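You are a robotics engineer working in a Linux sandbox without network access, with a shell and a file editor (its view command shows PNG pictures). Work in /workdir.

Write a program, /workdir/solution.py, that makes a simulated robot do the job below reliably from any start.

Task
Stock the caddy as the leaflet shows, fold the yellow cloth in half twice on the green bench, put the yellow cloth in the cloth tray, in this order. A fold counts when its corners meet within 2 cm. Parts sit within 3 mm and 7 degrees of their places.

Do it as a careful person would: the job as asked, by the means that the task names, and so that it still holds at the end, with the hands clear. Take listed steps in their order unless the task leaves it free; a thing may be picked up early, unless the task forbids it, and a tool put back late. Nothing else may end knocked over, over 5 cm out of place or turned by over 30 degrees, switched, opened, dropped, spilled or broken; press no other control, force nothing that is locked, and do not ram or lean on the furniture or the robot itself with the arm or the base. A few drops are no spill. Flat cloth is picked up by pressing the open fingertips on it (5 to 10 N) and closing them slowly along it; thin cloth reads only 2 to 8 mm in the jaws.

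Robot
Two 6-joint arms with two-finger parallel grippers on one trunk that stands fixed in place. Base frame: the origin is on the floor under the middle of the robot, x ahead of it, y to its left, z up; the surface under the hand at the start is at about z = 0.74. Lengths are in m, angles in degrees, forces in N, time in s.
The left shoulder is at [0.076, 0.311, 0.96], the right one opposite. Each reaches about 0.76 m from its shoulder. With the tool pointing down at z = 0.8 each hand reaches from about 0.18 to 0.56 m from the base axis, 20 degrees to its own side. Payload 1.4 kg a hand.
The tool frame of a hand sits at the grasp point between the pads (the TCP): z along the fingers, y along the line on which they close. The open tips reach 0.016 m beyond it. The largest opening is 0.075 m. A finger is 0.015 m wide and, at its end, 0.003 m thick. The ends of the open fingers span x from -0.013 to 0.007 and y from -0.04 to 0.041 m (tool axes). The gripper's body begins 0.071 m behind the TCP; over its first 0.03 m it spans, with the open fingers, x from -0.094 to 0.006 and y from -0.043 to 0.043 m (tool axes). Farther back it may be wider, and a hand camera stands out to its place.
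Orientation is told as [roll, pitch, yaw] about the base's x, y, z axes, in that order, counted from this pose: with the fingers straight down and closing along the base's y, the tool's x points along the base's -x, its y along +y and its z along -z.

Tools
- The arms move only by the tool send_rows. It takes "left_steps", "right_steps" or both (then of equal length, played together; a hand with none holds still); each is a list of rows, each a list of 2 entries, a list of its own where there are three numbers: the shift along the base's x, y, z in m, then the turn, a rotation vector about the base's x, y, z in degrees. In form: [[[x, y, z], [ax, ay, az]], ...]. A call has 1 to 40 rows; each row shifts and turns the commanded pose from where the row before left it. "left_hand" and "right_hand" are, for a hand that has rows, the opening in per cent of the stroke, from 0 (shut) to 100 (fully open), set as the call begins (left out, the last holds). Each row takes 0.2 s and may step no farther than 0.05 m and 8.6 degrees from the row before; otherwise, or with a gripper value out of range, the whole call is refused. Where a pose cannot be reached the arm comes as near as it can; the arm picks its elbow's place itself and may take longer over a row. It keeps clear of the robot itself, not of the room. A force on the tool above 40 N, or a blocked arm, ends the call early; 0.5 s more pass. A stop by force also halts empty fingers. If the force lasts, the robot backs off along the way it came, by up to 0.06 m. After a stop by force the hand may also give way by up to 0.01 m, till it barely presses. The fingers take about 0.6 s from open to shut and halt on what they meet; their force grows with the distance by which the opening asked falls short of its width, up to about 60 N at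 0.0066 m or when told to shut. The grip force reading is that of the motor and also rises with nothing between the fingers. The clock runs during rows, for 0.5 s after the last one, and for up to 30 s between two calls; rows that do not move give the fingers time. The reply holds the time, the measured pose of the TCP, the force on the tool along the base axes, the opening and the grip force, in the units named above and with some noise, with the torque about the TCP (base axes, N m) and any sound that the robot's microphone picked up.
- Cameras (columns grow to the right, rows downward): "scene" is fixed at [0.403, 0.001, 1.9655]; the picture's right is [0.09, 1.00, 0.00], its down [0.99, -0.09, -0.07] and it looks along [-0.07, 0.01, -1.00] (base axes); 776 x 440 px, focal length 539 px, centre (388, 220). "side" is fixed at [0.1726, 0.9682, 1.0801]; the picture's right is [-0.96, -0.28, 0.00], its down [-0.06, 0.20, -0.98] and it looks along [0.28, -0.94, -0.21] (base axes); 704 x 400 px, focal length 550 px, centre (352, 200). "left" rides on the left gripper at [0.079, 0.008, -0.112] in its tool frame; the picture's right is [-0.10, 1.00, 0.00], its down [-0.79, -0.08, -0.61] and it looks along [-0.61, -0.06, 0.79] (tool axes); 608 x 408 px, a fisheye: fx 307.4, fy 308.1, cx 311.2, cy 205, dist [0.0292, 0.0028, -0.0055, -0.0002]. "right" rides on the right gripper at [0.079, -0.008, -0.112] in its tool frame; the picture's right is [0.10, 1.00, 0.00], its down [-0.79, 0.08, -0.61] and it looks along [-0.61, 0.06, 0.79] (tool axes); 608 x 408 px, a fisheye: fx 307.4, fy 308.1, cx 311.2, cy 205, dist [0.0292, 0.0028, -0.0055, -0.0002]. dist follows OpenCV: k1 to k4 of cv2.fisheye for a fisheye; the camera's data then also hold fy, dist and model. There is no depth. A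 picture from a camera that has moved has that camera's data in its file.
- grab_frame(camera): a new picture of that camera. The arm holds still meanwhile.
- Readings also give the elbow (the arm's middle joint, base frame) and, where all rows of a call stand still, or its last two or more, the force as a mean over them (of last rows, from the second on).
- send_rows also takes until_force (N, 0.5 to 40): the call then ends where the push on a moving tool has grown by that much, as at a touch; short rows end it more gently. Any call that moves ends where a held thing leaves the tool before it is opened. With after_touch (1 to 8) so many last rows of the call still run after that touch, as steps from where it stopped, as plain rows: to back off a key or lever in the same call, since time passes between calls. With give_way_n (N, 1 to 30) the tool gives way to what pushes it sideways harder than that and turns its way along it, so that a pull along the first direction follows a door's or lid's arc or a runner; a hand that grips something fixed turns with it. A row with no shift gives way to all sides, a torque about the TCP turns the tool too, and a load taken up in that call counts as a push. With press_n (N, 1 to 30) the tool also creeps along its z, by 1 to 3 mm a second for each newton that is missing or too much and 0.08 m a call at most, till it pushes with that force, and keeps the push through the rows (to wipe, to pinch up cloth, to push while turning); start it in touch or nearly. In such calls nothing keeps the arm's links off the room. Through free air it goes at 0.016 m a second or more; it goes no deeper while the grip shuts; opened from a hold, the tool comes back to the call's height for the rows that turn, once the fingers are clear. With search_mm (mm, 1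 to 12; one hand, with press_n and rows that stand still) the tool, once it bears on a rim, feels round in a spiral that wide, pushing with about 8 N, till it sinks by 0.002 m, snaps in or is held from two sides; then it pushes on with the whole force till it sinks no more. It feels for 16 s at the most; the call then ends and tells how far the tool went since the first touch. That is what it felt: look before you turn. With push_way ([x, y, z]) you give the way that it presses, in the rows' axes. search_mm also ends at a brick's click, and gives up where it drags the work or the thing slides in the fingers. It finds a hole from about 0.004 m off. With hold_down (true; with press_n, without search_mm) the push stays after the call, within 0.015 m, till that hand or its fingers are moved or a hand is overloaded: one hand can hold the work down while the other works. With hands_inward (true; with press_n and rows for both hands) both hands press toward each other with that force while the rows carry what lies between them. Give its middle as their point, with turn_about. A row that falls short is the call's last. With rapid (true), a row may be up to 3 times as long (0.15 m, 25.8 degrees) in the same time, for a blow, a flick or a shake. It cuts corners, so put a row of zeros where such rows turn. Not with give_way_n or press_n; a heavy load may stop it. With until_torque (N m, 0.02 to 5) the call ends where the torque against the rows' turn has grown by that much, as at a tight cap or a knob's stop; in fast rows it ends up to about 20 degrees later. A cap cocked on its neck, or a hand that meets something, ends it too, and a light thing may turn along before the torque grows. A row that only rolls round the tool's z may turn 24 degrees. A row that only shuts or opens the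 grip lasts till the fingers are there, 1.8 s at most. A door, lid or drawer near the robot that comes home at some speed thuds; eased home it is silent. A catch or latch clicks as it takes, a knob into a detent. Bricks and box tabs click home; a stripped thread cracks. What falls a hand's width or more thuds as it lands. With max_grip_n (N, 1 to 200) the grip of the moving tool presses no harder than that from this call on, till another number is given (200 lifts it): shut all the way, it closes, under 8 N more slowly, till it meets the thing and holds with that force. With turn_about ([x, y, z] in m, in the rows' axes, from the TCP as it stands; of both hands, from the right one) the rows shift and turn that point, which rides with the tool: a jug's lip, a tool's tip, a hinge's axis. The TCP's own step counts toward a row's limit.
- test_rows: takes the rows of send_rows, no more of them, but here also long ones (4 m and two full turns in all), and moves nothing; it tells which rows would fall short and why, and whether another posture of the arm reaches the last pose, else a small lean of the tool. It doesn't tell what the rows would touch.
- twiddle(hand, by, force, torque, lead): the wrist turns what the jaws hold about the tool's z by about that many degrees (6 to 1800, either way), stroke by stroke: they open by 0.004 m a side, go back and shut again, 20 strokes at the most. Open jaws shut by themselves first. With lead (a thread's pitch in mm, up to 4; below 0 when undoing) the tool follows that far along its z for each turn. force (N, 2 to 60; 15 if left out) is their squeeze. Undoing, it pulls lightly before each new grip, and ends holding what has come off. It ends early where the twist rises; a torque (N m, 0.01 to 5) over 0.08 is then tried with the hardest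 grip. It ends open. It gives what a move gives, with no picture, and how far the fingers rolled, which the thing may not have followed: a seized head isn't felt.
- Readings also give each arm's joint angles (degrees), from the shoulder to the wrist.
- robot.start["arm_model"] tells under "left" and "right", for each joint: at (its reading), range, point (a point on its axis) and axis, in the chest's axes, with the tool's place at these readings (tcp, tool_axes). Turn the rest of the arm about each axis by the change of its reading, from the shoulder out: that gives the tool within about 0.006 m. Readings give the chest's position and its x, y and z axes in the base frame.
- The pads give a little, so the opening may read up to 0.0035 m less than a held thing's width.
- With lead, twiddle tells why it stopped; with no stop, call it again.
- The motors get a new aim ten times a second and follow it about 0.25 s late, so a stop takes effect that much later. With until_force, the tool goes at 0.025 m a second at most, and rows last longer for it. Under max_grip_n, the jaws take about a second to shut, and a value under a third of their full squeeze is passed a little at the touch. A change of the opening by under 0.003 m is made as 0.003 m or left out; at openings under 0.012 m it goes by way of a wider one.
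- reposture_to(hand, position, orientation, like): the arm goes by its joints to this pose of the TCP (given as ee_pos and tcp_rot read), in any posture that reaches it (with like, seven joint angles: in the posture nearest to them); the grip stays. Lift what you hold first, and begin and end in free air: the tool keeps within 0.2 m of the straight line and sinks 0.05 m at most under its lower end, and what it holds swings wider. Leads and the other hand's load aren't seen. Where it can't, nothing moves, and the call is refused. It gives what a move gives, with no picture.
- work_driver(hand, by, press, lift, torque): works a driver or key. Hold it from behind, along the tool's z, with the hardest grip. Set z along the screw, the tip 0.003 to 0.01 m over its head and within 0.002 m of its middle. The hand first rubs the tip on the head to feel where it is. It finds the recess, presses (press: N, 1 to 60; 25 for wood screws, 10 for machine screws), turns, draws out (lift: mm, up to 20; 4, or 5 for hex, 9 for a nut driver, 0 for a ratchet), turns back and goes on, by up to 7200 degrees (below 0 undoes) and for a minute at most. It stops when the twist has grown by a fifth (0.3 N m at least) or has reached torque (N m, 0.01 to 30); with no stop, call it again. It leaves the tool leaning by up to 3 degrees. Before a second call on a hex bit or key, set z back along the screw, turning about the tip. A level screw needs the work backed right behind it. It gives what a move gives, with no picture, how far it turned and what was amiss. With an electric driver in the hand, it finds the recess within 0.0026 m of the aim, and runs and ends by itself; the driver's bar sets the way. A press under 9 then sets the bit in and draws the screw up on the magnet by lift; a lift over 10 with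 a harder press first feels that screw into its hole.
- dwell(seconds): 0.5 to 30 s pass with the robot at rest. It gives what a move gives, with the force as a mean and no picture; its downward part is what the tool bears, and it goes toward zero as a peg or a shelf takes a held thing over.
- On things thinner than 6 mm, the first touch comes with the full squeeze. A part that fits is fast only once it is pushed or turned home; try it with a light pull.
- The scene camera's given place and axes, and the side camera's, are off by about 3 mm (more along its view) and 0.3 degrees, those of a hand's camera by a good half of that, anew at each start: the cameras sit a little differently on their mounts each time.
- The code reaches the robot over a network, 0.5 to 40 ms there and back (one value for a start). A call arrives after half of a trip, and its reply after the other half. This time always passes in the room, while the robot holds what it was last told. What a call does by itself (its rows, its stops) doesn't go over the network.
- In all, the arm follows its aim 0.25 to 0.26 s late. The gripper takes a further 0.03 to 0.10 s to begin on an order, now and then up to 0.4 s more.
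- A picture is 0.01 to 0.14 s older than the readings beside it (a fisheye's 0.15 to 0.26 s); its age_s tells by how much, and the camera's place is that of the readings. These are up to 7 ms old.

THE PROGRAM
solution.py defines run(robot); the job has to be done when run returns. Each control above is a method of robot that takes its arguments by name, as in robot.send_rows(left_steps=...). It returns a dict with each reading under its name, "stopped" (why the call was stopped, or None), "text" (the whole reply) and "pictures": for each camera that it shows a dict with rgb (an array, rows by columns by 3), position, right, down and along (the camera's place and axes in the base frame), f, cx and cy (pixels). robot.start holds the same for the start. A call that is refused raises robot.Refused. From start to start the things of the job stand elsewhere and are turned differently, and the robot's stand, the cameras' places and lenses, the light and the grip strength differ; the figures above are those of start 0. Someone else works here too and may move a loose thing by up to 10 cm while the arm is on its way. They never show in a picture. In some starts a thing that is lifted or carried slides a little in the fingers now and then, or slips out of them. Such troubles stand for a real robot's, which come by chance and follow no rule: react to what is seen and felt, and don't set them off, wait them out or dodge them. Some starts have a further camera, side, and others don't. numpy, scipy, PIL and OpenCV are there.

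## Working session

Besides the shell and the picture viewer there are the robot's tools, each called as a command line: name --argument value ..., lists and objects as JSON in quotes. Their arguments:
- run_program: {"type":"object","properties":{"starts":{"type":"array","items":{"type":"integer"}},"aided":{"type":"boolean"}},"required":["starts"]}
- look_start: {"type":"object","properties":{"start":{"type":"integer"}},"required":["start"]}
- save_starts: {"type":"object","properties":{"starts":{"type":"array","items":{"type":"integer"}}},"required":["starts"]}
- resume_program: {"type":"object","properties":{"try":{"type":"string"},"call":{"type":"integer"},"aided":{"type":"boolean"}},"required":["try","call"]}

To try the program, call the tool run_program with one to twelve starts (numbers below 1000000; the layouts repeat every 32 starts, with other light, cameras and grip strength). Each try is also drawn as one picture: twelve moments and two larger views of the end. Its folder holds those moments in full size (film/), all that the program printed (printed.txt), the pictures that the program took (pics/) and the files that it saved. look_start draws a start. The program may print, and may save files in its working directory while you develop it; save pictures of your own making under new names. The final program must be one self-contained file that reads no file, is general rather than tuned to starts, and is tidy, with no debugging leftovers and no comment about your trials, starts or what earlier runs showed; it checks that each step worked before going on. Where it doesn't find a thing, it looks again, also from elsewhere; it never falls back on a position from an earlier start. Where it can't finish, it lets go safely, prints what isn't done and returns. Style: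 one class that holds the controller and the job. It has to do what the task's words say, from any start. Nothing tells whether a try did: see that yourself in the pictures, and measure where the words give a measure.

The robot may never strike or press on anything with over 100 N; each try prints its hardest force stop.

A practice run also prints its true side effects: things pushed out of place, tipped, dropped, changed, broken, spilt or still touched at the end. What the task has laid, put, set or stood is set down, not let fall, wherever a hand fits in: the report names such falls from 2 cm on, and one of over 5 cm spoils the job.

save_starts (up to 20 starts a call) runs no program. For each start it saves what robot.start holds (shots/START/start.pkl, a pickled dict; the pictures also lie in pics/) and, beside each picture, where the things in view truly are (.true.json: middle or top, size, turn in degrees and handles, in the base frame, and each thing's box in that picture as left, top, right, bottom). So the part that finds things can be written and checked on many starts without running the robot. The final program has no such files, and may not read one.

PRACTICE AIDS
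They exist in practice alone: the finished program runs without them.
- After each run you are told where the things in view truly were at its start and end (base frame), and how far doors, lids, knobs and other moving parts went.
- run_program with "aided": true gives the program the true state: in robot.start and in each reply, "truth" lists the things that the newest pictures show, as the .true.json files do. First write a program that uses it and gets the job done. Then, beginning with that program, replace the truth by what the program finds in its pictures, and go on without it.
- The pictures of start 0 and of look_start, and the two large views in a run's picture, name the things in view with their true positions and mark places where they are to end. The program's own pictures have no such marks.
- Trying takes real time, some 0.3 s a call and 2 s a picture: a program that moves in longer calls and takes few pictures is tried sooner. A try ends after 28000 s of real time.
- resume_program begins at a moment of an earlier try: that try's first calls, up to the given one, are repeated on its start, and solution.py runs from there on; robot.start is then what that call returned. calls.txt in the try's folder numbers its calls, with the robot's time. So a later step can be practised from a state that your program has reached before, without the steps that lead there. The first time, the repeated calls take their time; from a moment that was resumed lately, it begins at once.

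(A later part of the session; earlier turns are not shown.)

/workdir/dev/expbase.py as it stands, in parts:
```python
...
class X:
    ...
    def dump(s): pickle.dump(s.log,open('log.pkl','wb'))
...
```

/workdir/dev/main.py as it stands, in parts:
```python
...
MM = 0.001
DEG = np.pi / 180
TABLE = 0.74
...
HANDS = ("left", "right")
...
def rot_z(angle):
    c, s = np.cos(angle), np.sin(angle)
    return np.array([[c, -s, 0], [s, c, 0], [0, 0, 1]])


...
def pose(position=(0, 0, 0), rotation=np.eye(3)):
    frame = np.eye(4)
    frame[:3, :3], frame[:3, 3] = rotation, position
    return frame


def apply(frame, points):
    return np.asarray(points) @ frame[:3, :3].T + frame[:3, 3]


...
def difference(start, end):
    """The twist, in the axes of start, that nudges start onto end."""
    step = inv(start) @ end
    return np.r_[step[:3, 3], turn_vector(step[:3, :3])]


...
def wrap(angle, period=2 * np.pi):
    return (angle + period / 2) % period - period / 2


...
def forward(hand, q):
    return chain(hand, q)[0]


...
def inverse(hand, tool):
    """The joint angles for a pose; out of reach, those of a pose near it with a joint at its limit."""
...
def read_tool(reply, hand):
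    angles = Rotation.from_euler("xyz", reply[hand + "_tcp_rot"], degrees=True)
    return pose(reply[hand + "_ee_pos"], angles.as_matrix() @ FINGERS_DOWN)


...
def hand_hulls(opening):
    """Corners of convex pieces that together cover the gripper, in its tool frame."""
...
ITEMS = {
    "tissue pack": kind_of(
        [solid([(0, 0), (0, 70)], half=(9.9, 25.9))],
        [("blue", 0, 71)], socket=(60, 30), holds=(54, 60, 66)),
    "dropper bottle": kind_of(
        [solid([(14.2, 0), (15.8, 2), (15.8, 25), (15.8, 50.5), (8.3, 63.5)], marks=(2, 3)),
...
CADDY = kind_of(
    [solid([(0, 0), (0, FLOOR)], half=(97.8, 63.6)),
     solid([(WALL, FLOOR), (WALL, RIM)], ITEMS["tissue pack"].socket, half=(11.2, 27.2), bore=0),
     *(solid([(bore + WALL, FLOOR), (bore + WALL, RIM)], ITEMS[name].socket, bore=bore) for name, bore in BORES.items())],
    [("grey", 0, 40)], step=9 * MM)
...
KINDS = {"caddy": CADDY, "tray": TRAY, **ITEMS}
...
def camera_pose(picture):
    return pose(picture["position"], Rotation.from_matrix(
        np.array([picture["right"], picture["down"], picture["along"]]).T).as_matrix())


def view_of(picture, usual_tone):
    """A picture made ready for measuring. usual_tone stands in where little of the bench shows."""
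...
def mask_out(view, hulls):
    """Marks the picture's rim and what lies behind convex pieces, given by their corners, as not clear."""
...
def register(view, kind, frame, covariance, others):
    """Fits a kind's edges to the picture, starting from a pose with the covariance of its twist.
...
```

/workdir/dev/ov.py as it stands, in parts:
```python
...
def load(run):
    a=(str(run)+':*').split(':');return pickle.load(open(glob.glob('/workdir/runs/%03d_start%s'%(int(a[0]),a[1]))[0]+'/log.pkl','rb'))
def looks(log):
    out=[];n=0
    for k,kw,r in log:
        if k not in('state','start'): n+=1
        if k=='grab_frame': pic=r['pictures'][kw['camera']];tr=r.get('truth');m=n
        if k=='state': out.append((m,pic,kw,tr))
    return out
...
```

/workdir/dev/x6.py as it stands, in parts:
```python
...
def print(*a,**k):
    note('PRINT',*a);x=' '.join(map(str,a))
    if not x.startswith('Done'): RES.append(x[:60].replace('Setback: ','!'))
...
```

```bash
cd /workdir/src; sed -n 75,262p b_vision.py
```

```text
    for corners in hulls:
        points = corners[:, None] + np.linspace(0, 1, 7)[:, None, None, None] * (corners - corners[:, None])
        points = apply(inv(view.pose), points.reshape(-1, 3))
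        points = points[unit(points)[:, 2] > 0.3]
        if len(points):
            cv2.fillConvexPoly(view.clear, cv2.convexHull(pixels(view, points).astype(np.int32)), 0)
    if view.fisheye is not None:
        view.clear &= cv2.circle(np.zeros_like(view.clear), tuple(int(c) for c in view.centre), 340, 1, -1)
    view.clear = cv2.erode(view.clear, np.ones((9, 9), np.uint8), borderValue=0)


def colour_support(view, kind, points, normals, shifts=0, seen=True):
    """How well the colours agree with a kind whose skin lies at points, which may hold many placings."""
    spots = project(view, points) + shifts
    weights = np.maximum((unit(view.pose[:3, 3] - points) * normals).sum(-1) - 0.15, 0) * seen
    total = weights.sum(-1) + 1e-6
    weights = weights * sample(view.clear, spots)
    tones = sample(view.tones, spots)
    matches, shares = [], []
    for colour, band in kind.bands:
        area = weights[..., band].sum(-1)
        matches.append((weights[..., band] * likeness(tones[..., band, :], colour, view.shade)).sum(-1) / (area + 1e-6))
        shares.append(np.minimum(area / total, 0.15) + 1e-6)
    logs = (np.log(np.array(matches) + 0.1) * shares).sum(0) / np.sum(shares, 0)
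    return (np.exp(logs) - 0.1) * np.minimum(weights.sum(-1) / total / 0.3, 1)


def contrast(change):
    """The size of a change in the log image, counting colour more than brightness."""
    light = change.mean(-1, keepdims=True)
    return np.sqrt(light[..., 0] ** 2 + 3 * ((change - light) ** 2).sum(-1))


def firmness(slope):
    return slope ** 2 / (slope ** 2 + 0.04 ** 2)


def visible_edges(view, kind, frame, others):
    """The visible edge points in the kind's frame, their pixels, their normals there, and the share in view."""
    eye = view.pose[:3, 3]
    step = 4 * norm(eye - apply(frame, kind.middle)) / view.focal[0]
    points, directions = edges(kind.shape, apply(inv(frame), eye), max(step, kind.reach / 25))
    own = ~hidden(apply(frame, points), eye, [(kind, frame)])
    points, directions = points[own], directions[own]
    spots = project(view, apply(frame, points))
    along = unit(project(view, apply(frame, points + 1e-4 * directions)) - spots)
    keep = sample(view.clear, spots) > 0
    keep[keep] = ~hidden(apply(frame, points[keep]), eye, others)
    return points[keep], spots[keep], along[keep, ::-1] * (-1, 1), keep.sum() / max(len(keep), 1)


def nearest_edges(offsets, slopes, expected, spread):
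    """On each profile across an edge, the firm step nearest to where it is expected, and its weight."""
    peaks = (slopes[:, 1:-1] >= slopes[:, :-2]) & (slopes[:, 1:-1] > slopes[:, 2:])
    merit = peaks * firmness(slopes[:, 1:-1]) * np.exp(-0.5 * ((offsets[1:-1] - expected[:, None]) / spread) ** 2)
    row, best = np.arange(len(slopes)), merit.argmax(1)
    before, top, after = (slopes[row, best + k] for k in range(3))
    fine = np.clip(0.25 * (before - after) / np.minimum(before - 2 * top + after, -1e-9), -0.25, 0.25)
    return offsets[best + 1] + fine, merit[row, best]


def best_shift(view, kind, frame, spots, normals, radius):
    """The shift in the picture, within a radius, at which a kind's edges and colours agree best."""
    span = np.arange(-radius, radius + 0.1, max(1.0, radius / 24))
    shifts = lattice(span, span)
    shifts = shifts[norm(shifts, axis=1) <= radius, None]
    few = slice(None, None, len(spots) // 150 + 1)
    at, across = spots[few] + shifts, normals[few]
    support = firmness(contrast(sample(view.image, at + across) - sample(view.image, at - across)) / 2)
    merit = (support * sample(view.clear, at)).mean(1) * (1 - 0.2 * (norm(shifts[:, 0], axis=1) / radius) ** 2)
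    likely = np.argsort(-merit)[:150]
    colours = colour_support(view, kind, apply(frame, kind.points), kind.normals @ frame[:3, :3].T, shifts[likely])
    return shifts[likely[np.argmax(merit[likely] * (0.3 + colours))], 0]


def register(view, kind, frame, covariance, others):
    """Fits a kind's edges to the picture, starting from a pose with the covariance of its twist.

    Gives None if too little of it would show; else the twist found, its covariance, the share
    of the thing that is in view, and how well its edges and colours agree with the picture.
    """
    twist, information, offsets = np.zeros(6), inv(covariance), np.arange(-7, 7.1, 0.5)
    for stage, spread in enumerate((None, 2.5, 1.6, 1.0)):
        placed = frame @ nudge(twist)
        points, spots, normals, share = visible_edges(view, kind, placed, others)
        if len(points) < (10 if share > 0.15 else 30):
            return None
        moved = [project(view, apply(frame @ nudge(twist + step), points)) for step in 1e-5 * np.eye(6)]
        jacobian = np.stack([((there - spots) * normals).sum(1) / 1e-5 for there in moved], 1)
        if stage == 0:
            radius = 3.5 * np.sqrt(np.percentile(((jacobian @ covariance) * jacobian).sum(1), 80))
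            if radius > 3:
                shift = best_shift(view, kind, placed, spots, normals, min(radius, 60))
                weighted = jacobian.T / len(points)
                twist = np.linalg.solve(information + weighted @ jacobian, weighted @ (normals @ shift))
            continue
        line = spots[:, None] + np.arange(-7.5, 7.6, 0.5)[:, None] * normals[:, None]
        beside = normals[:, None, ::-1] * (-1, 1)
        profile = sum(sample(view.image, line + k * beside) for k in (-1.5, 0, 1.5)) / 3
        slopes, start = contrast(profile[:, 2:] - profile[:, :-2]), twist
        for _ in range(3):
            found, weights = nearest_edges(offsets, slopes, jacobian @ (twist - start), spread)
            weighted = jacobian.T * weights
            posterior = inv(information + weighted @ jacobian)
            twist = posterior @ weighted @ (found + jacobian @ start)
    placed = frame @ nudge(twist)
    points = apply(placed, kind.points)
    colours = colour_support(view, kind, points, kind.normals @ placed[:3, :3].T,
                             seen=~hidden(points, view.pose[:3, 3], others))
    return Bag(twist=twist, covariance=posterior, pose=placed, share=share, edges=weights.mean(),
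               quality=weights.mean() * np.sqrt(max(colours, 0)), surprise=np.sqrt(twist @ information @ twist))


def convincing(fit, least=0.33):
    return fit is not None and fit.edges > 0.42 and fit.quality > least


def resting(kind, lying):
    """A kind's poses on the bench about the vertical through its middle: upright, or on its side."""
    if not lying:
        yaws = [0] if kind.round else np.arange(0, 90 if kind is TRAY else 180, 7.5) * DEG
        return [pose(TABLE * UP, rot_z(yaw)) for yaw in yaws]
    return [pose((TABLE + kind.half[0]) * UP, rot_z(yaw) @ rot_y(np.pi / 2)) @ pose(-kind.middle[2] * UP)
            for yaw in np.arange(0, 360, 12) * DEG]


def resting_doubt(frame, shift, yaw, tipping=0.2 * DEG):
    """The covariance of the twist of a thing that rests on the bench, but only roughly at this pose."""
    axes = np.kron(np.eye(2), frame[:3, :3])
    return axes.T @ np.diag(np.square([shift, shift, 0.08 * tipping, tipping, tipping, yaw])) @ axes


def on_bench(view, points):
    """The share of the clear ones among points, along their last axis but one, that show bench or cloth."""
    spots = project(view, points)
    clear, tones = sample(view.clear, spots), sample(view.tones, spots)
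    return (clear * np.maximum(likeness(tones, "bench"), likeness(tones, "yellow"))).sum(-1) / (clear.sum(-1) + 1)


def detect(view, kind, places, others, lying=False):
    """The best convincing fit of a kind that rests on the bench near any of the places, or None."""
    large = kind in (CADDY, TRAY)
    offsets = np.c_[places, np.zeros(len(places))]
    radius = kind.reach if lying else norm(kind.half) if not kind.round else kind.half[0]
    ring = np.array([heading_vector(angle) for angle in np.arange(0, 360, 18) * DEG])
    surround = np.minimum(on_bench(view, offsets[:, None] + (radius + 10 * MM) * ring + TABLE * UP) / 0.55, 1)
    core = offsets[:, None] + 0.6 * kind.half.min() * ring[::4] + TABLE * UP
    core = core + UP * (kind.half[0] if lying else kind.middle[2] * np.linspace(0.5, 1.8, 5)[:, None])
    promising = (surround > 0.5) & (on_bench(view, core) < (0.3 if large else 0.7))
    offsets, surround = offsets[promising], surround[promising]
    few = np.random.default_rng(0).permutation(len(kind.points))[:50 if large else 140]
    sketch = Bag(bands=[(colour, band[few]) for colour, band in kind.bands])
    frames, merits, fits = resting(kind, lying), [], []
    for frame in frames:
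        merits.append(surround * colour_support(view, sketch, apply(frame, kind.points[few]) + offsets[:, None],
                                                kind.normals[few] @ frame[:3, :3].T))
        if not lying and not kind.round:
            margin = apply(frame, loop(kind.shape[0], 16 * MM, 0, kind.reach / 3)[0])
            merits[-1] *= 0.5 + 0.5 * on_bench(view, margin + offsets[:, None])
    merits = np.array(merits)
    for _ in range(6):
        if merits.size == 0 or merits.max() < 0.2:
            break
        which, where = np.unravel_index(merits.argmax(), merits.shape)
        merits[:, norm(offsets - offsets[where], axis=1) < 0.3 * kind.reach] = 0
        for spin in (0, 180) if kind is CADDY else (0,) if kind.round else (0, -15, 15, -30, 30):
            frame = pose(offsets[where], rot_z(spin * DEG)) @ frames[which]
            yaw = 0.01 * DEG if kind.round and not lying else 6 * DEG
            fit = register(view, kind, frame, resting_doubt(frame, 4 * MM, yaw), others)
            if convincing(fit, 0.47) and fit.share > 0.4 and not overlaps(kind, fit.pose, others):
                fits.append(fit)
    return max(fits, key=lambda fit: fit.quality, default=None)


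def overlaps(kind, frame, others):
    middle = apply(frame, kind.middle)
    return any((abs(apply(inv(there), middle)[:2]) < other.half + 0.4 * kind.half.min()).all()
               and abs(apply(inv(there), middle)[2]) < other.height + 0.04 for other, there in others)


def table_map(view, layer, height=TABLE, cell=CELL):
    """A layer of the picture laid out on a level plane, and the place of each of its cells."""
    xs, ys = np.arange(0.1, 1.1, cell), np.arange(-0.85, 0.85, cell)
    places = lattice(xs, ys, [height]).reshape(len(xs), len(ys), 3)
    return sample(layer.astype(np.float32), project(view, places)), places


def room_map(view, *colours):
```

```bash
cd /workdir/dev; cat > gauge.py <<'E'
from ov import *
np.set_printoptions(precision=0,suppress=True,linewidth=200)
for d in sorted(glob.glob('/workdir/runs/%03d_*'%int(sys.argv[1]))):
    L=looks(pickle.load(open(d+'/log.pkl','rb')));o=[]
    for m,p,st,tr in L:
        T={t['name']:t for t in tr or []}
        if st['camera']=='scene' and 'caddy' in T and 'caddy' in st['frames']: o.append((apply(st['frames']['caddy'],(0,0,.017))-T['caddy']['centre'])*1000)
    m,p,st,tr=L[0];T={t['name']:t for t in tr}
    first=[x for x in L if 'caddy' in x[2]['frames']][:3]
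    e=[(apply(x[2]['frames']['caddy'],(0,0,.017))-T['caddy']['centre'])*1000 for x in first]
    print(d[-3:],'first',*e,'later',o[0],o[-1])
E
python gauge.py 42
```

```text
192 first [-1. -0. -0.] [-1. -1. -0.] [-1. -1. -0.] later [-3. -1. -0.] [-2.  1. -0.]
193 first [-4. -3. -0.] [-8.  0. -0.] [-8.  1. -0.] later [-16.   1.  -0.] [-18.   5.  -0.]
196 first [11.  6. -0.] [14.  4. -0.] [15.  4. -0.] later [19.  2. -0.] [20. -1. -0.]
198 first [-1. -1. -0.] [-2.  0. -0.] [-4.  3. -0.] later [-7.  3. -0.] [-7.  4. -0.]
201 first [-3.  5. -0.] [-6.  6. -0.] [-9.  7. -0.] later [-13.   9.  -0.] [-13.  11.  -0.]
203 first [ 1.  5. -0.] [ 2.  4. -0.] [ 2.  3. -0.] later [ 3.  1. -1.] [ 3.  2. -0.]
204 first [-2. -3. -0.] [-1. -3. -0.] [-1. -3. -0.] later [-0.  2. -0.] [-0.  1. -0.]
206 first [-1.  1. -0.] [-3.  1. -0.] [-3.  0.  0.] later [-7.  0.  0.] [-7.  3.  0.]
207 first [ 1.  2. -0.] [ 2.  1. -0.] [ 2.  1. -0.] later [ 2.  1. -0.] [ 1.  1. -0.]
208 first [-0. 12. -0.] [ 0. 10. -0.] [ 1.  7. -0.] later [-1.  5. -0.] [-2.  4. -0.]
210 first [ 2.  5. -0.] [ 6.  4. -0.] [ 5.  2. -0.] later [13. -0. -0.] [13. -1. -0.]
211 first [-1. -5. -0.] [-2. -3.  0.] [-4. -3.  0.] later [-1. -5. -0.] [-13.   0.  -0.]
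```

```bash
cd /workdir/dev; cat > raw.py <<'E'
# true camera poses from the caddy (with its items) and the true caddy pose
from ov import *
TN={'tissue pack':'blue tissue pack','air blower':'red air blower','inspection torch':'purple inspection torch'}
def one(d):
    log=pickle.load(open(d+'/log.pkl','rb'));st0=log[0][2]
    L=looks(log);mount={h:inv(read_tool(st0,h))@camera_pose(st0['pictures'][h]) for h in HANDS}
    cad=None
    for m,p,st,tr in L[::-1]:
        T={t['name']:t for t in tr or []}
        if st['camera']=='scene' and sum(v=='caddy' for v in st['parents'].values())==6:
            A=np.array([ITEMS[n].socket for n in ITEMS])*MM;B=np.array([T[TN.get(n,n)]['centre'][:2] for n in ITEMS])
            a,b=A-A.mean(0),B-B.mean(0);y=np.arctan2((a[:,0]*b[:,1]-a[:,1]*b[:,0]).sum(),(a*b).sum())
            yt=T['caddy']['yaw']*DEG;y=y+np.clip(wrap(yt-y,np.pi/2),-9,9)*.7
            cad=T['caddy']['centre'];F=pose((cad[0],cad[1],TABLE),rot_z(y));break
    if cad is None: return []
    out=[];cur=None;tone=np.array([-.2,-.18,4.6],np.float32);prev=None
    for m,p,st,tr in L:
        T={t['name']:t for t in tr or []};cur=T.get('caddy',{}).get('centre',cur);c=st['camera']
        if c!='left' or 'caddy' not in st['seen'] or norm(np.array(cur)-cad)>.0015: continue
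        v=view_of(p,tone);tone=v.tone;v.pose=st['eye'];v.shade=.8;own=hand_hulls(st['gap'][c]);mask_out(v,[apply(st['frames'][c],h) for h in own[:1]+own[3:]])
        f=st['frames']['caddy'];others=[(KINDS[n],x) for n,x in st['frames'].items() if n in KINDS and n!='caddy']
        pr=np.diag([(5*MM)**2]*3+[(2*DEG)**2]*3)
        fit=register(v,CADDY,f,np.diag([(1*MM)**2]*3+[(.5*DEG)**2]*3),others)
        if fit is None: continue
        fit=register(v,CADDY,fit.pose,pr,others)
        if fit is None or fit.quality<.55 or fit.share<.4: continue
        out.append(dict(n=m,q=inverse(c,camera_pose(p)@inv(mount[c])),rel=inv(v.pose)@fit.pose,cov=fit.covariance,F=F,mount=mount[c],held=[n for n,x in st['parents'].items() if x=='left'],est=st['frames'][c],estcad=f))
    return out
if __name__=='__main__':
    from multiprocessing import Pool
    cv2.setNumThreads(1);D=sorted(glob.glob('/workdir/runs/04[12]_*'))
    with Pool(2) as p: R=dict(zip([d.split('/')[-1] for d in D],p.map(one,D,1)))
    pickle.dump(R,open('raw.pkl','wb'))
E
time python raw.py; cat > raw2.py <<'E'
from ov import *
np.set_printoptions(precision=1,suppress=True,linewidth=200)
R=pickle.load(open('raw.pkl','rb'))
for k,O in R.items():
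    if not O: continue
    E=[]
    for o in O:
        t=o['F']@inv(o['rel'])@inv(o['mount']);r=forward('left',o['q'])
        E.append(np.r_[(t-r)[:3,3]*1000,difference(r,t)[3:]/DEG])
    E=np.array(E);print(k.replace('_start',':'),len(O),np.median(E,0),E.std(0),'gauge',(O[-1]['estcad']-O[-1]['F'])[:2,3]*1000)
E
python raw2.py
```

```text
041:10 56 [-0.7 -0.6  6.5 -0.1 -2.   2. ] [1.9 2.1 2.  0.6 0.5 0.4] gauge [ 7.1 -4.1]
041:13 81 [-2.   3.1  1.6  0.5  1.5  1.3] [1.2 1.5 1.1 0.5 0.6 0.2] gauge [-3.4  1.2]
041:17 59 [-2.5  0.7  5.2  0.2 -0.9  0.8] [1.  1.9 1.3 0.5 0.4 0.3] gauge [ 4.9 -1.8]
041:19 69 [ -4.1  -2.3 -11.7  -0.5   4.7  -2.3] [3.7 3.4 3.7 0.5 0.6 0.6] gauge [-11.8  -5.9]
041:2 83 [-3.8  0.7  1.8 -0.7  0.6  1.1] [1.3 1.7 1.3 0.2 0.4 0.2] gauge [-0.3  1.4]
041:27 70 [-1.7 -3.2  3.6 -1.2 -2.2  3.2] [1.6 2.3 2.  1.  0.9 0.4] gauge [ 9.7 -0.1]
041:29 74 [ 1.6 -3.  -2.5 -2.7  2.2  0. ] [1.2 1.9 1.9 0.9 0.7 0.4] gauge [-5.6  2.3]
041:3 56 [-2.5  0.9  4.5  1.7 -0.1  3.3] [1.7 1.5 1.2 0.3 0.6 0.2] gauge [ 3.2 -0.1]
041:31 53 [-1.6 -2.9  2.1  0.2  0.4  0.5] [1.6 1.1 1.6 0.4 0.4 0.2] gauge [-1.1  1.6]
041:5 59 [-5.   4.7 -7.3  2.8  3.9 -6.1] [4.5 4.5 3.3 1.  0.6 1.1] gauge [-12.9  -6.8]
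041:7 56 [-2.3  0.3  2.  -1.1 -0.8  0.6] [3.  1.6 2.1 0.5 0.6 0.2] gauge [3.2 0.4]
041:8 60 [-1.   0.6  3.9  0.4 -1.7 -1.5] [0.9 1.7 1.4 0.9 0.4 0.3] gauge [ 9.6 -1.2]
042:192 48 [-3.7  3.1  1.7  1.4  1.  -0.3] [1.2 2.3 1.6 0.3 0.7 0.1] gauge [-2.1 -1.6]
042:193 52 [-3.2 -6.7 -3.6  1.7  4.7  0.5] [2.5 6.8 2.8 1.  0.6 0.6] gauge [-15.6  -0.4]
042:196 52 [-5.6  4.  10.5  1.7 -4.7 -1.6] [2.2 3.6 3.2 1.7 1.8 0.9] gauge [20.   1.1]
042:198 47 [-4.1  4.3  1.5  1.1  2.7  1.9] [1.1 4.5 1.7 0.6 1.  0.5] gauge [-6.4  3.3]
042:201 52 [-4.4 -2.3 -1.8 -2.8  3.8  3.5] [2.5 5.1 2.6 0.4 1.2 0.4] gauge [-13.6   8.8]
042:203 45 [-0.7 -0.6 -0.3 -0.5 -0.3 -0.7] [1.9 1.4 1.5 0.4 0.3 0.2] gauge [2.6 1. ]
042:204 41 [-3.7 -1.   2.5 -1.9  0.4  5. ] [2.6 2.2 2.4 0.5 1.  0.4] gauge [-0.6  2. ]
042:206 49 [-3.9  1.6 -2.   0.3  2.6 -3. ] [0.7 3.7 2.  0.7 0.7 0.4] gauge [-7.   0.4]
042:207 46 [-2.1  2.   2.8 -0.  -0.5  0.5] [1.4 2.  1.8 0.2 0.5 0.3] gauge [2.2 1.4]
042:208 58 [-1.9  0.4  0.8 -2.8  1.5 -1.9] [1.6 4.  2.2 0.6 0.8 0.3] gauge [-0.4  6.1]
042:210 42 [-1.5  1.7  6.3  1.3 -2.9  0.8] [1.7 4.  3.5 0.9 0.5 0.5] gauge [12.6 -0.3]
042:211 46 [ -6.5  -2.5 -11.7  -0.4   4.7  -2.6] [3.2 4.1 5.2 0.7 0.5 0.6] gauge [-12.5  -2.2]
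real	3m4.534s
user	5m55.004s
sys	0m7.809s
```

```bash
cd /workdir/src; wc -l *.py; cat a_geometry.py; cat build.sh
```

```text
   410 a_geometry.py
   315 b_vision.py
   393 c_core.py
   364 d_caddy.py
   441 e_cloth.py
    33 f_main.py
  1956 total
"""Stock the caddy, fold the yellow cloth in half twice and lay it in the cloth tray.

The things are found by their colours and located by fitting their edges in the pictures.
One Kalman filter holds their places together with the errors of the arms and cameras, so
every picture also calibrates the arm that took it. Lengths are in m and angles in radians,
except in the tables of shapes, which are in mm.
"""
import contextlib
import itertools
import re
from types import SimpleNamespace as Bag

import cv2
import numpy as np
from numpy.linalg import inv, norm
from scipy.spatial import cKDTree
from scipy.spatial.transform import Rotation

MM = 0.001
DEG = np.pi / 180
TABLE = 0.74
CELL = 4 * MM
UP = np.array([0.0, 0.0, 1.0])
HANDS = ("left", "right")


# ---------------------------------------------------------------- poses

def rot_x(angle):
    c, s = np.cos(angle), np.sin(angle)
    return np.array([[1, 0, 0], [0, c, -s], [0, s, c]])


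def rot_y(angle):
    c, s = np.cos(angle), np.sin(angle)
    return np.array([[c, 0, s], [0, 1, 0], [-s, 0, c]])


def rot_z(angle):
    c, s = np.cos(angle), np.sin(angle)
    return np.array([[c, -s, 0], [s, c, 0], [0, 0, 1]])


def turn(vector):
    return cv2.Rodrigues(np.asarray(vector, float))[0]


def turn_vector(matrix):
    return Rotation.from_matrix(matrix).as_rotvec()


def pose(position=(0, 0, 0), rotation=np.eye(3)):
    frame = np.eye(4)
    frame[:3, :3], frame[:3, 3] = rotation, position
    return frame


def apply(frame, points):
    return np.asarray(points) @ frame[:3, :3].T + frame[:3, 3]


def shifted(frame, shift):
    return pose(shift) @ frame


def nudge(twist):
    return pose(twist[:3], turn(twist[3:]))


def difference(start, end):
    """The twist, in the axes of start, that nudges start onto end."""
    step = inv(start) @ end
    return np.r_[step[:3, 3], turn_vector(step[:3, :3])]


def blend(start, end, share):
    return start @ nudge(share * difference(start, end))


def unit(vector):
    return vector / np.maximum(norm(vector, axis=-1, keepdims=True), 1e-9)


def bearing(vector):
    return np.arctan2(vector[1], vector[0])


def heading_vector(angle):
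    return np.array([np.cos(angle), np.sin(angle), 0.0])


def wrap(angle, period=2 * np.pi):
    return (angle + period / 2) % period - period / 2


def lattice(*axes):
    return np.stack(np.meshgrid(*axes, indexing="ij"), -1).reshape(-1, len(axes))


# ---------------------------------------------------------------- the arms

SHOULDER = {"left": np.array([0.06, 0.3, 0.96]), "right": np.array([0.06, -0.3, 0.96])}
SHOULDER_LINK, UPPER_ARM, FOREARM, WRIST_LINK = 0.02, 0.264, (0.245, 0.06), 0.0739
WRIST_TO_TCP = np.array([0.044, 0.0, 0.1663])
FINGERS_DOWN = np.diag([-1.0, 1.0, -1.0])
JOINT_LOW = np.array([-140, -80, -66, -84, -84, -114]) * DEG
JOINT_HIGH = np.array([140, 114, 82, 84, 84, 114]) * DEG
JOINT_LAG = np.array([0.25, 0.65, 0.45, 0.45, 0.35, 0.3]) * DEG
JOINT_STIFFNESS = np.array([80.0, 80.0, 80.0, 10.0, 10.0, 10.0])
STROKE = 0.075
FINGER_TIP = 0.016


def chain(hand, q):
    """The tool's pose, and each joint's axis and a point on it."""
    base = rot_z(q[0])
    pitch = base @ rot_y(q[1] + q[2] + q[3])
    shoulder = SHOULDER[hand] + SHOULDER_LINK * base[:, 0]
    elbow = shoulder + UPPER_ARM * (base @ rot_y(q[1]))[:, 2]
    knuckle = elbow + base @ rot_y(q[1] + q[2]) @ (FOREARM[0], 0, FOREARM[1])
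    wrist = knuckle + WRIST_LINK * pitch[:, 0]
    rotation = pitch @ rot_z(q[4]) @ rot_x(q[5]) @ rot_y(np.pi / 2)
    axes = [UP, base[:, 1], base[:, 1], base[:, 1], pitch[:, 2], rotation[:, 2]]
    points = [SHOULDER[hand], shoulder, elbow, knuckle, wrist, wrist]
    return pose(wrist + rotation @ WRIST_TO_TCP, rotation), np.array(axes), np.array(points)


def forward(hand, q):
    return chain(hand, q)[0]


def levers(hand, q, point):
    """How a point that rides with the tool moves with each joint, one row a joint."""
    tool, axes, points = chain(hand, q)
    return np.cross(axes, apply(tool, point) - points)


def inverse(hand, tool):
    """The joint angles for a pose; out of reach, those of a pose near it with a joint at its limit."""
    wrist = apply(tool, -WRIST_TO_TCP) - SHOULDER[hand]
    azimuth = bearing(wrist)
    r = rot_z(-azimuth) @ tool[:3, :3] @ rot_y(-np.pi / 2)
    pitch = np.arctan2(-r[2, 0], r[0, 0])
    out = norm(wrist[:2]) - SHOULDER_LINK - WRIST_LINK * np.cos(pitch)
    up = wrist[2] + WRIST_LINK * np.sin(pitch)
    fore, crook = np.hypot(*FOREARM), np.arctan2(*FOREARM)
    bend = np.arccos(np.clip((out ** 2 + up ** 2 - UPPER_ARM ** 2 - fore ** 2) / (2 * UPPER_ARM * fore), -1, 1))
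    elbow = np.clip(bend - crook, JOINT_LOW[2], JOINT_HIGH[2])
    shoulder = np.arctan2(out, up) - np.arctan2(fore * np.sin(elbow + crook), UPPER_ARM + fore * np.cos(elbow + crook))
    return np.clip([azimuth, shoulder, elbow, wrap(pitch - shoulder - elbow), np.arcsin(np.clip(r[1, 0], -1, 1)),
                    np.arctan2(-r[1, 2], r[1, 1])], JOINT_LOW, JOINT_HIGH)


def joint_margin(q):
    return min((q - JOINT_LOW).min(), (JOINT_HIGH - q).min())


def leaning(heading, tilt):
    """The tool's axes with the fingers leaning from straight down toward a heading."""
    return rot_z(heading) @ rot_y(-tilt) @ FINGERS_DOWN


def read_tool(reply, hand):
    angles = Rotation.from_euler("xyz", reply[hand + "_tcp_rot"], degrees=True)
    return pose(reply[hand + "_ee_pos"], angles.as_matrix() @ FINGERS_DOWN)


def row_between(start, end):
    return np.array([end[:3, 3] - start[:3, 3], turn_vector(end[:3, :3] @ start[:3, :3].T) / DEG])


def straight(hand, start, end, count=None):
    """Joint angles along the straight way between two poses."""
    count = count or int(norm(end[:3, 3] - start[:3, 3]) / 0.03) + 1
    return [inverse(hand, blend(start, end, k / count)) for k in range(1, count + 1)]


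# The gripper in its tool frame, in mm: a finger as (z, back edge, thickness), the rest as boxes.
FINGER = np.array([[-66, -97, 25], [-55, -97, 25], [-45, -78, 23], [-30, -52, 17], [-10, -35, 9], [16, -13, 3]])
FINGER_FRONT = 7
HAND_BOXES = np.array([[[-97, -50, -108], [7, 50, -64]],
                       [[-80, -36, -215], [-8, 36, -108]],
                       [[7, -19, -135], [91, 19, -100]]])
HAND_CAMERA = np.array([0.079, 0.0, -0.112])


def hand_distance(points, opening):
    """Distance from the gripper of points given in its tool frame."""
    points = points / MM
    x, y, z = points[..., 0], abs(points[..., 1]) - opening / MM / 2, points[..., 2]
    back, thickness = (np.interp(z, FINGER[:, 0], FINGER[:, k]) for k in (1, 2))
    gaps = [np.stack([np.maximum(0.75 * (back - x), x - FINGER_FRONT), np.maximum(-y, y - thickness),
                      np.maximum(FINGER[0, 0] - z, z - FINGER[-1, 0])], -1)]
    gaps += [np.maximum(low - points, points - high) for low, high in HAND_BOXES]
    gaps = np.array(gaps)
    return (norm(np.maximum(gaps, 0), axis=-1) + np.minimum(gaps.max(-1), 0)).min(0) * MM


def body_margin(hand, tool):
    """How far the hand's camera and fingers stay outside the zone round the robot's own body."""
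    margins = []
    for point, keep_off in ((apply(tool, HAND_CAMERA), 0.0), (tool[:3, 3], -0.02)):
        margins += [max(point[0] - 0.195, point[2] - 0.935) - keep_off,
                    norm(point[:2] - SHOULDER[hand][:2]) - 0.115, norm(point[:2]) - 0.17]
    back = apply(tool, lattice((-0.09,), (-0.045, 0.045), (-0.07, -0.215)))
    return min(*margins, np.max([back[:, 0] - 0.14, abs(back[:, 1]) - 0.17, back[:, 2] - 0.96], 0).min())


def hand_hulls(opening):
    """Corners of convex pieces that together cover the gripper, in its tool frame."""
    hulls = [lattice(*box.T) for box in HAND_BOXES]
    for side, k in itertools.product((-1, 1), range(len(FINGER) - 1)):
        hulls.append(np.array([[x, side * (opening / MM / 2 + y), z] for z, back, thickness in FINGER[k:k + 2]
                               for x in (back, FINGER_FRONT) for y in (0, thickness)]))
    return [hull * MM for hull in hulls]


SHUT_HAND, OPEN_HAND = (np.concatenate(hand_hulls(opening)) for opening in (0, STROKE))


def hand_corners(opening):
    return SHUT_HAND + opening / STROKE * (OPEN_HAND - SHUT_HAND)


def hands_apart(first, second):
    """The gap between two grippers at these poses."""
    return min(hand_distance(apply(inv(a) @ b, SHUT_HAND), 0).min() for a, b in ((first, second), (second, first)))


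def strain_of(hand, tool, opening, obstacles):
    """How awkward a pose of a hand is; infinite if it is out of reach or too tight."""
    heights = apply(tool, hand_corners(opening))[:, 2] - TABLE
    aloof = body_margin(hand, tool)
    if heights.min() < 2 * MM or aloof <= 0:
        return np.inf
    q = inverse(hand, tool)
    margin = min(joint_margin(q), joint_margin(inverse(hand, shifted(tool, 0.04 * UP))))
    if margin < 1.5 * DEG:
        return np.inf
    near = obstacles[norm(obstacles - tool[:3, 3], axis=1) < 0.2]
    room = min(hand_distance(apply(inv(tool), near), opening).min(initial=1), heights[:8 * len(HAND_BOXES)].min())
    if room < MM:
        return np.inf
    sight = np.linspace(apply(tool, HAND_CAMERA), tool[:3, 3] - 0.03 * UP, 12)[:-2]
    blocked = norm(near[:, None] - sight, axis=2).min(initial=1) < 12 * MM
    return (10 * MM / room) ** 2 + (12 * MM / aloof) ** 2 + (8 * DEG / margin) ** 2 + blocked + norm(q[4:]) ** 2 / 2


def arm_hulls(hand, q, opening):
    """Corners of convex pieces that together cover an arm, in the base frame."""
    tool, _, joints = chain(hand, q)
    cube = lattice(*[(-0.04, 0.04)] * 3) @ rot_z(q[0]).T
    return ([apply(tool, hull) for hull in hand_hulls(opening)]
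            + [np.r_[start + cube, end + cube] for start, end in zip(joints[1:4], joints[2:5])])


# ---------------------------------------------------------------- the things

def solid(profile, at=(0, 0), half=None, bore=None, marks=None):
    """An upright solid from its (radius, height) profile: round, or a box grown by the radius.

    marks lists the profile's corners that show as lines even where they are not on the outline.
    """
    return Bag(profile=np.array(profile) * MM, at=np.array(at) * MM, marks=marks,
               half=None if half is None else np.array(half) * MM, bore=None if bore is None else bore * MM)


def distance(shape, points):
    """Roughly the signed distance of points from a shape, which is a list of solids."""
    nearest = np.full(points.shape[:-1], np.inf)
    for part in shape:
        x, y, z = points[..., 0] - part.at[0], points[..., 1] - part.at[1], points[..., 2]
        r = np.hypot(x, y) if part.half is None else np.maximum(abs(x) - part.half[0], abs(y) - part.half[1])
        side = r - np.interp(z, part.profile[:, 1], part.profile[:, 0])
        if part.bore is not None:
            side = np.maximum(side, part.bore - r)
        ends = np.maximum(part.profile[0, 1] - z, z - part.profile[-1, 1])
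        nearest = np.minimum(nearest, np.maximum(side, ends))
    return nearest


def midpoints(start, end, step):
    count = max(1, round(norm(end - start) / step))
    return start + (np.arange(count)[:, None] + 0.5) / count * (end - start)


def loop(part, radius, height, step):
    """Points round a solid at one height, and the level directions that point out of it."""
    if part.half is None:
        count = max(4, round(2 * np.pi * radius / step))
        angles = 2 * np.pi * np.arange(count) / count
        out = np.c_[np.cos(angles), np.sin(angles)]
        points = radius * out
    else:
        corners = np.array([[1, 1], [-1, 1], [-1, -1], [1, -1]]) * (part.half + radius)
        sides = [midpoints(corners[k - 1], corners[k], step) for k in range(4)]
        out = np.repeat([[1, 0], [0, 1], [-1, 0], [0, -1]], [len(side) for side in sides], 0)
        points = np.concatenate(sides)
    return np.c_[points + part.at, np.full(len(points), height)], np.c_[out, np.zeros(len(out))]


def skin(shape, step):
    """Evenly spread points on a shape's outside, and their normals."""
    points, normals = [], []
    for part in shape:
        inner = part.bore if part.bore is not None else 0.0 if part.half is None else -part.half.min()
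        outline = np.r_[part.profile, [[inner, part.profile[-1, 1]]]]
        for start, end in zip(outline, outline[1:]):
            outward, upward = unit(end - start)[::-1] * (1, -1)
            for radius, height in midpoints(start, end, step):
                ring, out = loop(part, radius, height, step)
                points.append(ring)
                normals.append(outward * out + upward * UP)
    points, normals = np.concatenate(points), np.concatenate(normals)
    bare = distance(shape, points + 0.5 * MM * normals) > 0
    return points[bare], normals[bare]


def edges(shape, eye, step):
    """Points on the creases, marks and outlines of a shape as seen from eye, and their directions."""
    points, directions = [], []

    def add_line(start, end):
        points.append(midpoints(start, end, step))
        directions.append(np.tile(unit(end - start), (len(points[-1]), 1)))

    for part in shape:
        low, high = part.profile[0, 1], part.profile[-1, 1]
        toward = eye[:2] - part.at
        slopes = np.diff(np.r_[[[0, low]], part.profile, [[0, high]]], axis=0)
        bores = [] if part.bore is None else [(part.bore, low), (part.bore, high)]
        for k, (radius, height) in enumerate([*part.profile, *bores]):
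            ring, out = loop(part, radius, height, step)
            if part.marks is not None and k not in part.marks:
                before, after = (rise * (out[:, :2] @ toward - radius) - run * (eye[2] - height)
                                 for run, rise in slopes[k:k + 2])
                ring, out = ring[before * after < 0], out[before * after < 0]
            points.append(ring)
            directions.append(np.cross(UP, out))
        for (r0, z0), (r1, z1) in zip(part.profile, part.profile[1:]):
            if part.half is not None:
                for sign in lattice((-1, 1), (-1, 1)):
                    add_line(np.r_[part.at + sign * (part.half + r0), z0], np.r_[part.at + sign * (part.half + r1), z1])
            elif z1 - z0 > MM:
                cosine = (r0 + (r1 - r0) * (eye[2] - z0) / (z1 - z0)) / max(norm(toward), 1e-9)
                for side in (-1, 1) if abs(cosine) < 1 else ():
                    out = heading_vector(bearing(toward) + side * np.arccos(cosine))
                    add_line(np.r_[part.at, z0] + r0 * out, np.r_[part.at, z1] + r1 * out)
    return np.concatenate(points), np.concatenate(directions)


def hidden(points, eye, bodies):
    """Which points lie behind any of the bodies, each a (kind, pose), as seen from eye."""
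    rays = unit(eye - points)
    steps = np.r_[np.arange(1.2, 40, 1.2), np.arange(40, 200, 3)] * MM
    covered = np.zeros(len(points), bool)
    for kind, frame in bodies:
        offset = apply(frame, kind.middle) - points
        passing = norm(offset - rays * np.maximum((offset * rays).sum(1, keepdims=True), 0), axis=1)
        near = np.flatnonzero((passing < kind.reach) & ~covered)
        probes = apply(inv(frame), points[near, None] + steps[:, None] * rays[near, None])
        covered[near] = (distance(kind.shape, probes.astype(np.float32)) < -0.25 * MM).any(1)
    return covered


def kind_of(shape, paint, step=5 * MM, squeeze=45, **more):
    """A kind of thing. paint lists (colour, lowest, highest) bands of its surface, the telling one first."""
    points, normals = skin(shape, step)
    low, high = points.min(0), points.max(0)
    foot = shape[0].profile[:, 0].max() + (np.zeros(2) if shape[0].half is None else shape[0].half)
    bands = [(colour, (points[:, 2] >= start * MM) & (points[:, 2] <= end * MM)) for colour, start, end in paint]
    return Bag(shape=shape, points=points, normals=normals, bands=bands, middle=(low + high) / 2,
               reach=norm(high - low) / 2 + step, height=high[2], round=shape[0].half is None,
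               half=np.maximum(high, -low)[:2], foot=foot, squeeze=squeeze, **more)


FLOOR, RIM, WALL = 10.5, 33.5, 3
ITEMS = {
    "tissue pack": kind_of(
        [solid([(0, 0), (0, 70)], half=(9.9, 25.9))],
        [("blue", 0, 71)], socket=(60, 30), holds=(54, 60, 66)),
    "dropper bottle": kind_of(
        [solid([(14.2, 0), (15.8, 2), (15.8, 25), (15.8, 50.5), (8.3, 63.5)], marks=(2, 3)),
         solid([(9.6, 63.5), (9.6, 77.5)], marks=(0,)), solid([(4.9, 77.5), (4.9, 95)], marks=())],
        [("brown", 51, 63), ("murky", 0, 24), ("label", 26, 49), ("black", 64, 96)], socket=(0, 30), holds=(47, 52)),
    "air blower": kind_of(
        [solid([(18.5, 0), (21.3, 2.7), (21.3, 50.7), (18.7, 62.8), (7.8, 74.6)], marks=()),
         solid([(5.4, 74.6), (1.7, 115)], marks=(0,))],
        [("red", 0, 73)], squeeze=17, socket=(-66, 30), holds=(49, 54)),
    "finger cot jar": kind_of(
        [solid([(18.8, 0), (18.8, 49)], marks=()), solid([(19.8, 49), (19.8, 60)])],
        [("orange", 50, 61), ("label", 0, 48)], socket=(60, -34.3), holds=(50, 56)),
    "swab tube": kind_of(
        [solid([(10.8, 0), (10.8, 63)], marks=()), solid([(11.8, 63), (11.8, 78)])],
        [("green", 64, 79), ("label", 38, 60)], step=4 * MM, socket=(0, -34.3), holds=(67, 73)),
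    "inspection torch": kind_of(
        [solid([(8.7, 0), (8.7, 53.6)], marks=()), solid([(10.5, 53.6), (10.5, 70)])],
        [("purple", 0, 52), ("white", 69.5, 71)], step=4 * MM, socket=(-66, -34.3), holds=(58, 65)),
}
LEAFLET_STEPS = (("tissue pack", "dropper bottle", "air blower"), ("finger cot jar", "swab tube", "inspection torch"))
BORES = {"dropper bottle": 17.3, "air blower": 22.7, "finger cot jar": 20.2, "swab tube": 12.2, "inspection torch": 10.1}
CADDY = kind_of(
    [solid([(0, 0), (0, FLOOR)], half=(97.8, 63.6)),
     solid([(WALL, FLOOR), (WALL, RIM)], ITEMS["tissue pack"].socket, half=(11.2, 27.2), bore=0),
     *(solid([(bore + WALL, FLOOR), (bore + WALL, RIM)], ITEMS[name].socket, bore=bore) for name, bore in BORES.items())],
    [("grey", 0, 40)], step=9 * MM)
TRAY = kind_of(
    [solid([(0, 0), (0, 4)], half=(104, 104), marks=()), solid([(5, 0), (5, 22)], half=(104, 104), bore=0)],
    [("white", 0, 30)], step=16 * MM)
KINDS = {"caddy": CADDY, "tray": TRAY, **ITEMS}
#!/bin/bash
cd /workdir/src; cat a_*.py b_*.py c_*.py d_*.py e_*.py f_*.py > ../dev/main.py
if [ $# = 0 ]; then grep -vE '^\s*self\.(say|cl)\(' ../dev/main.py | sed 's/ and not self.redo()//' > ../solution.py
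else cat ../dev/main.py $(for f in "$@"; do echo ../dev/$f; done) > ../solution.py; fi
```

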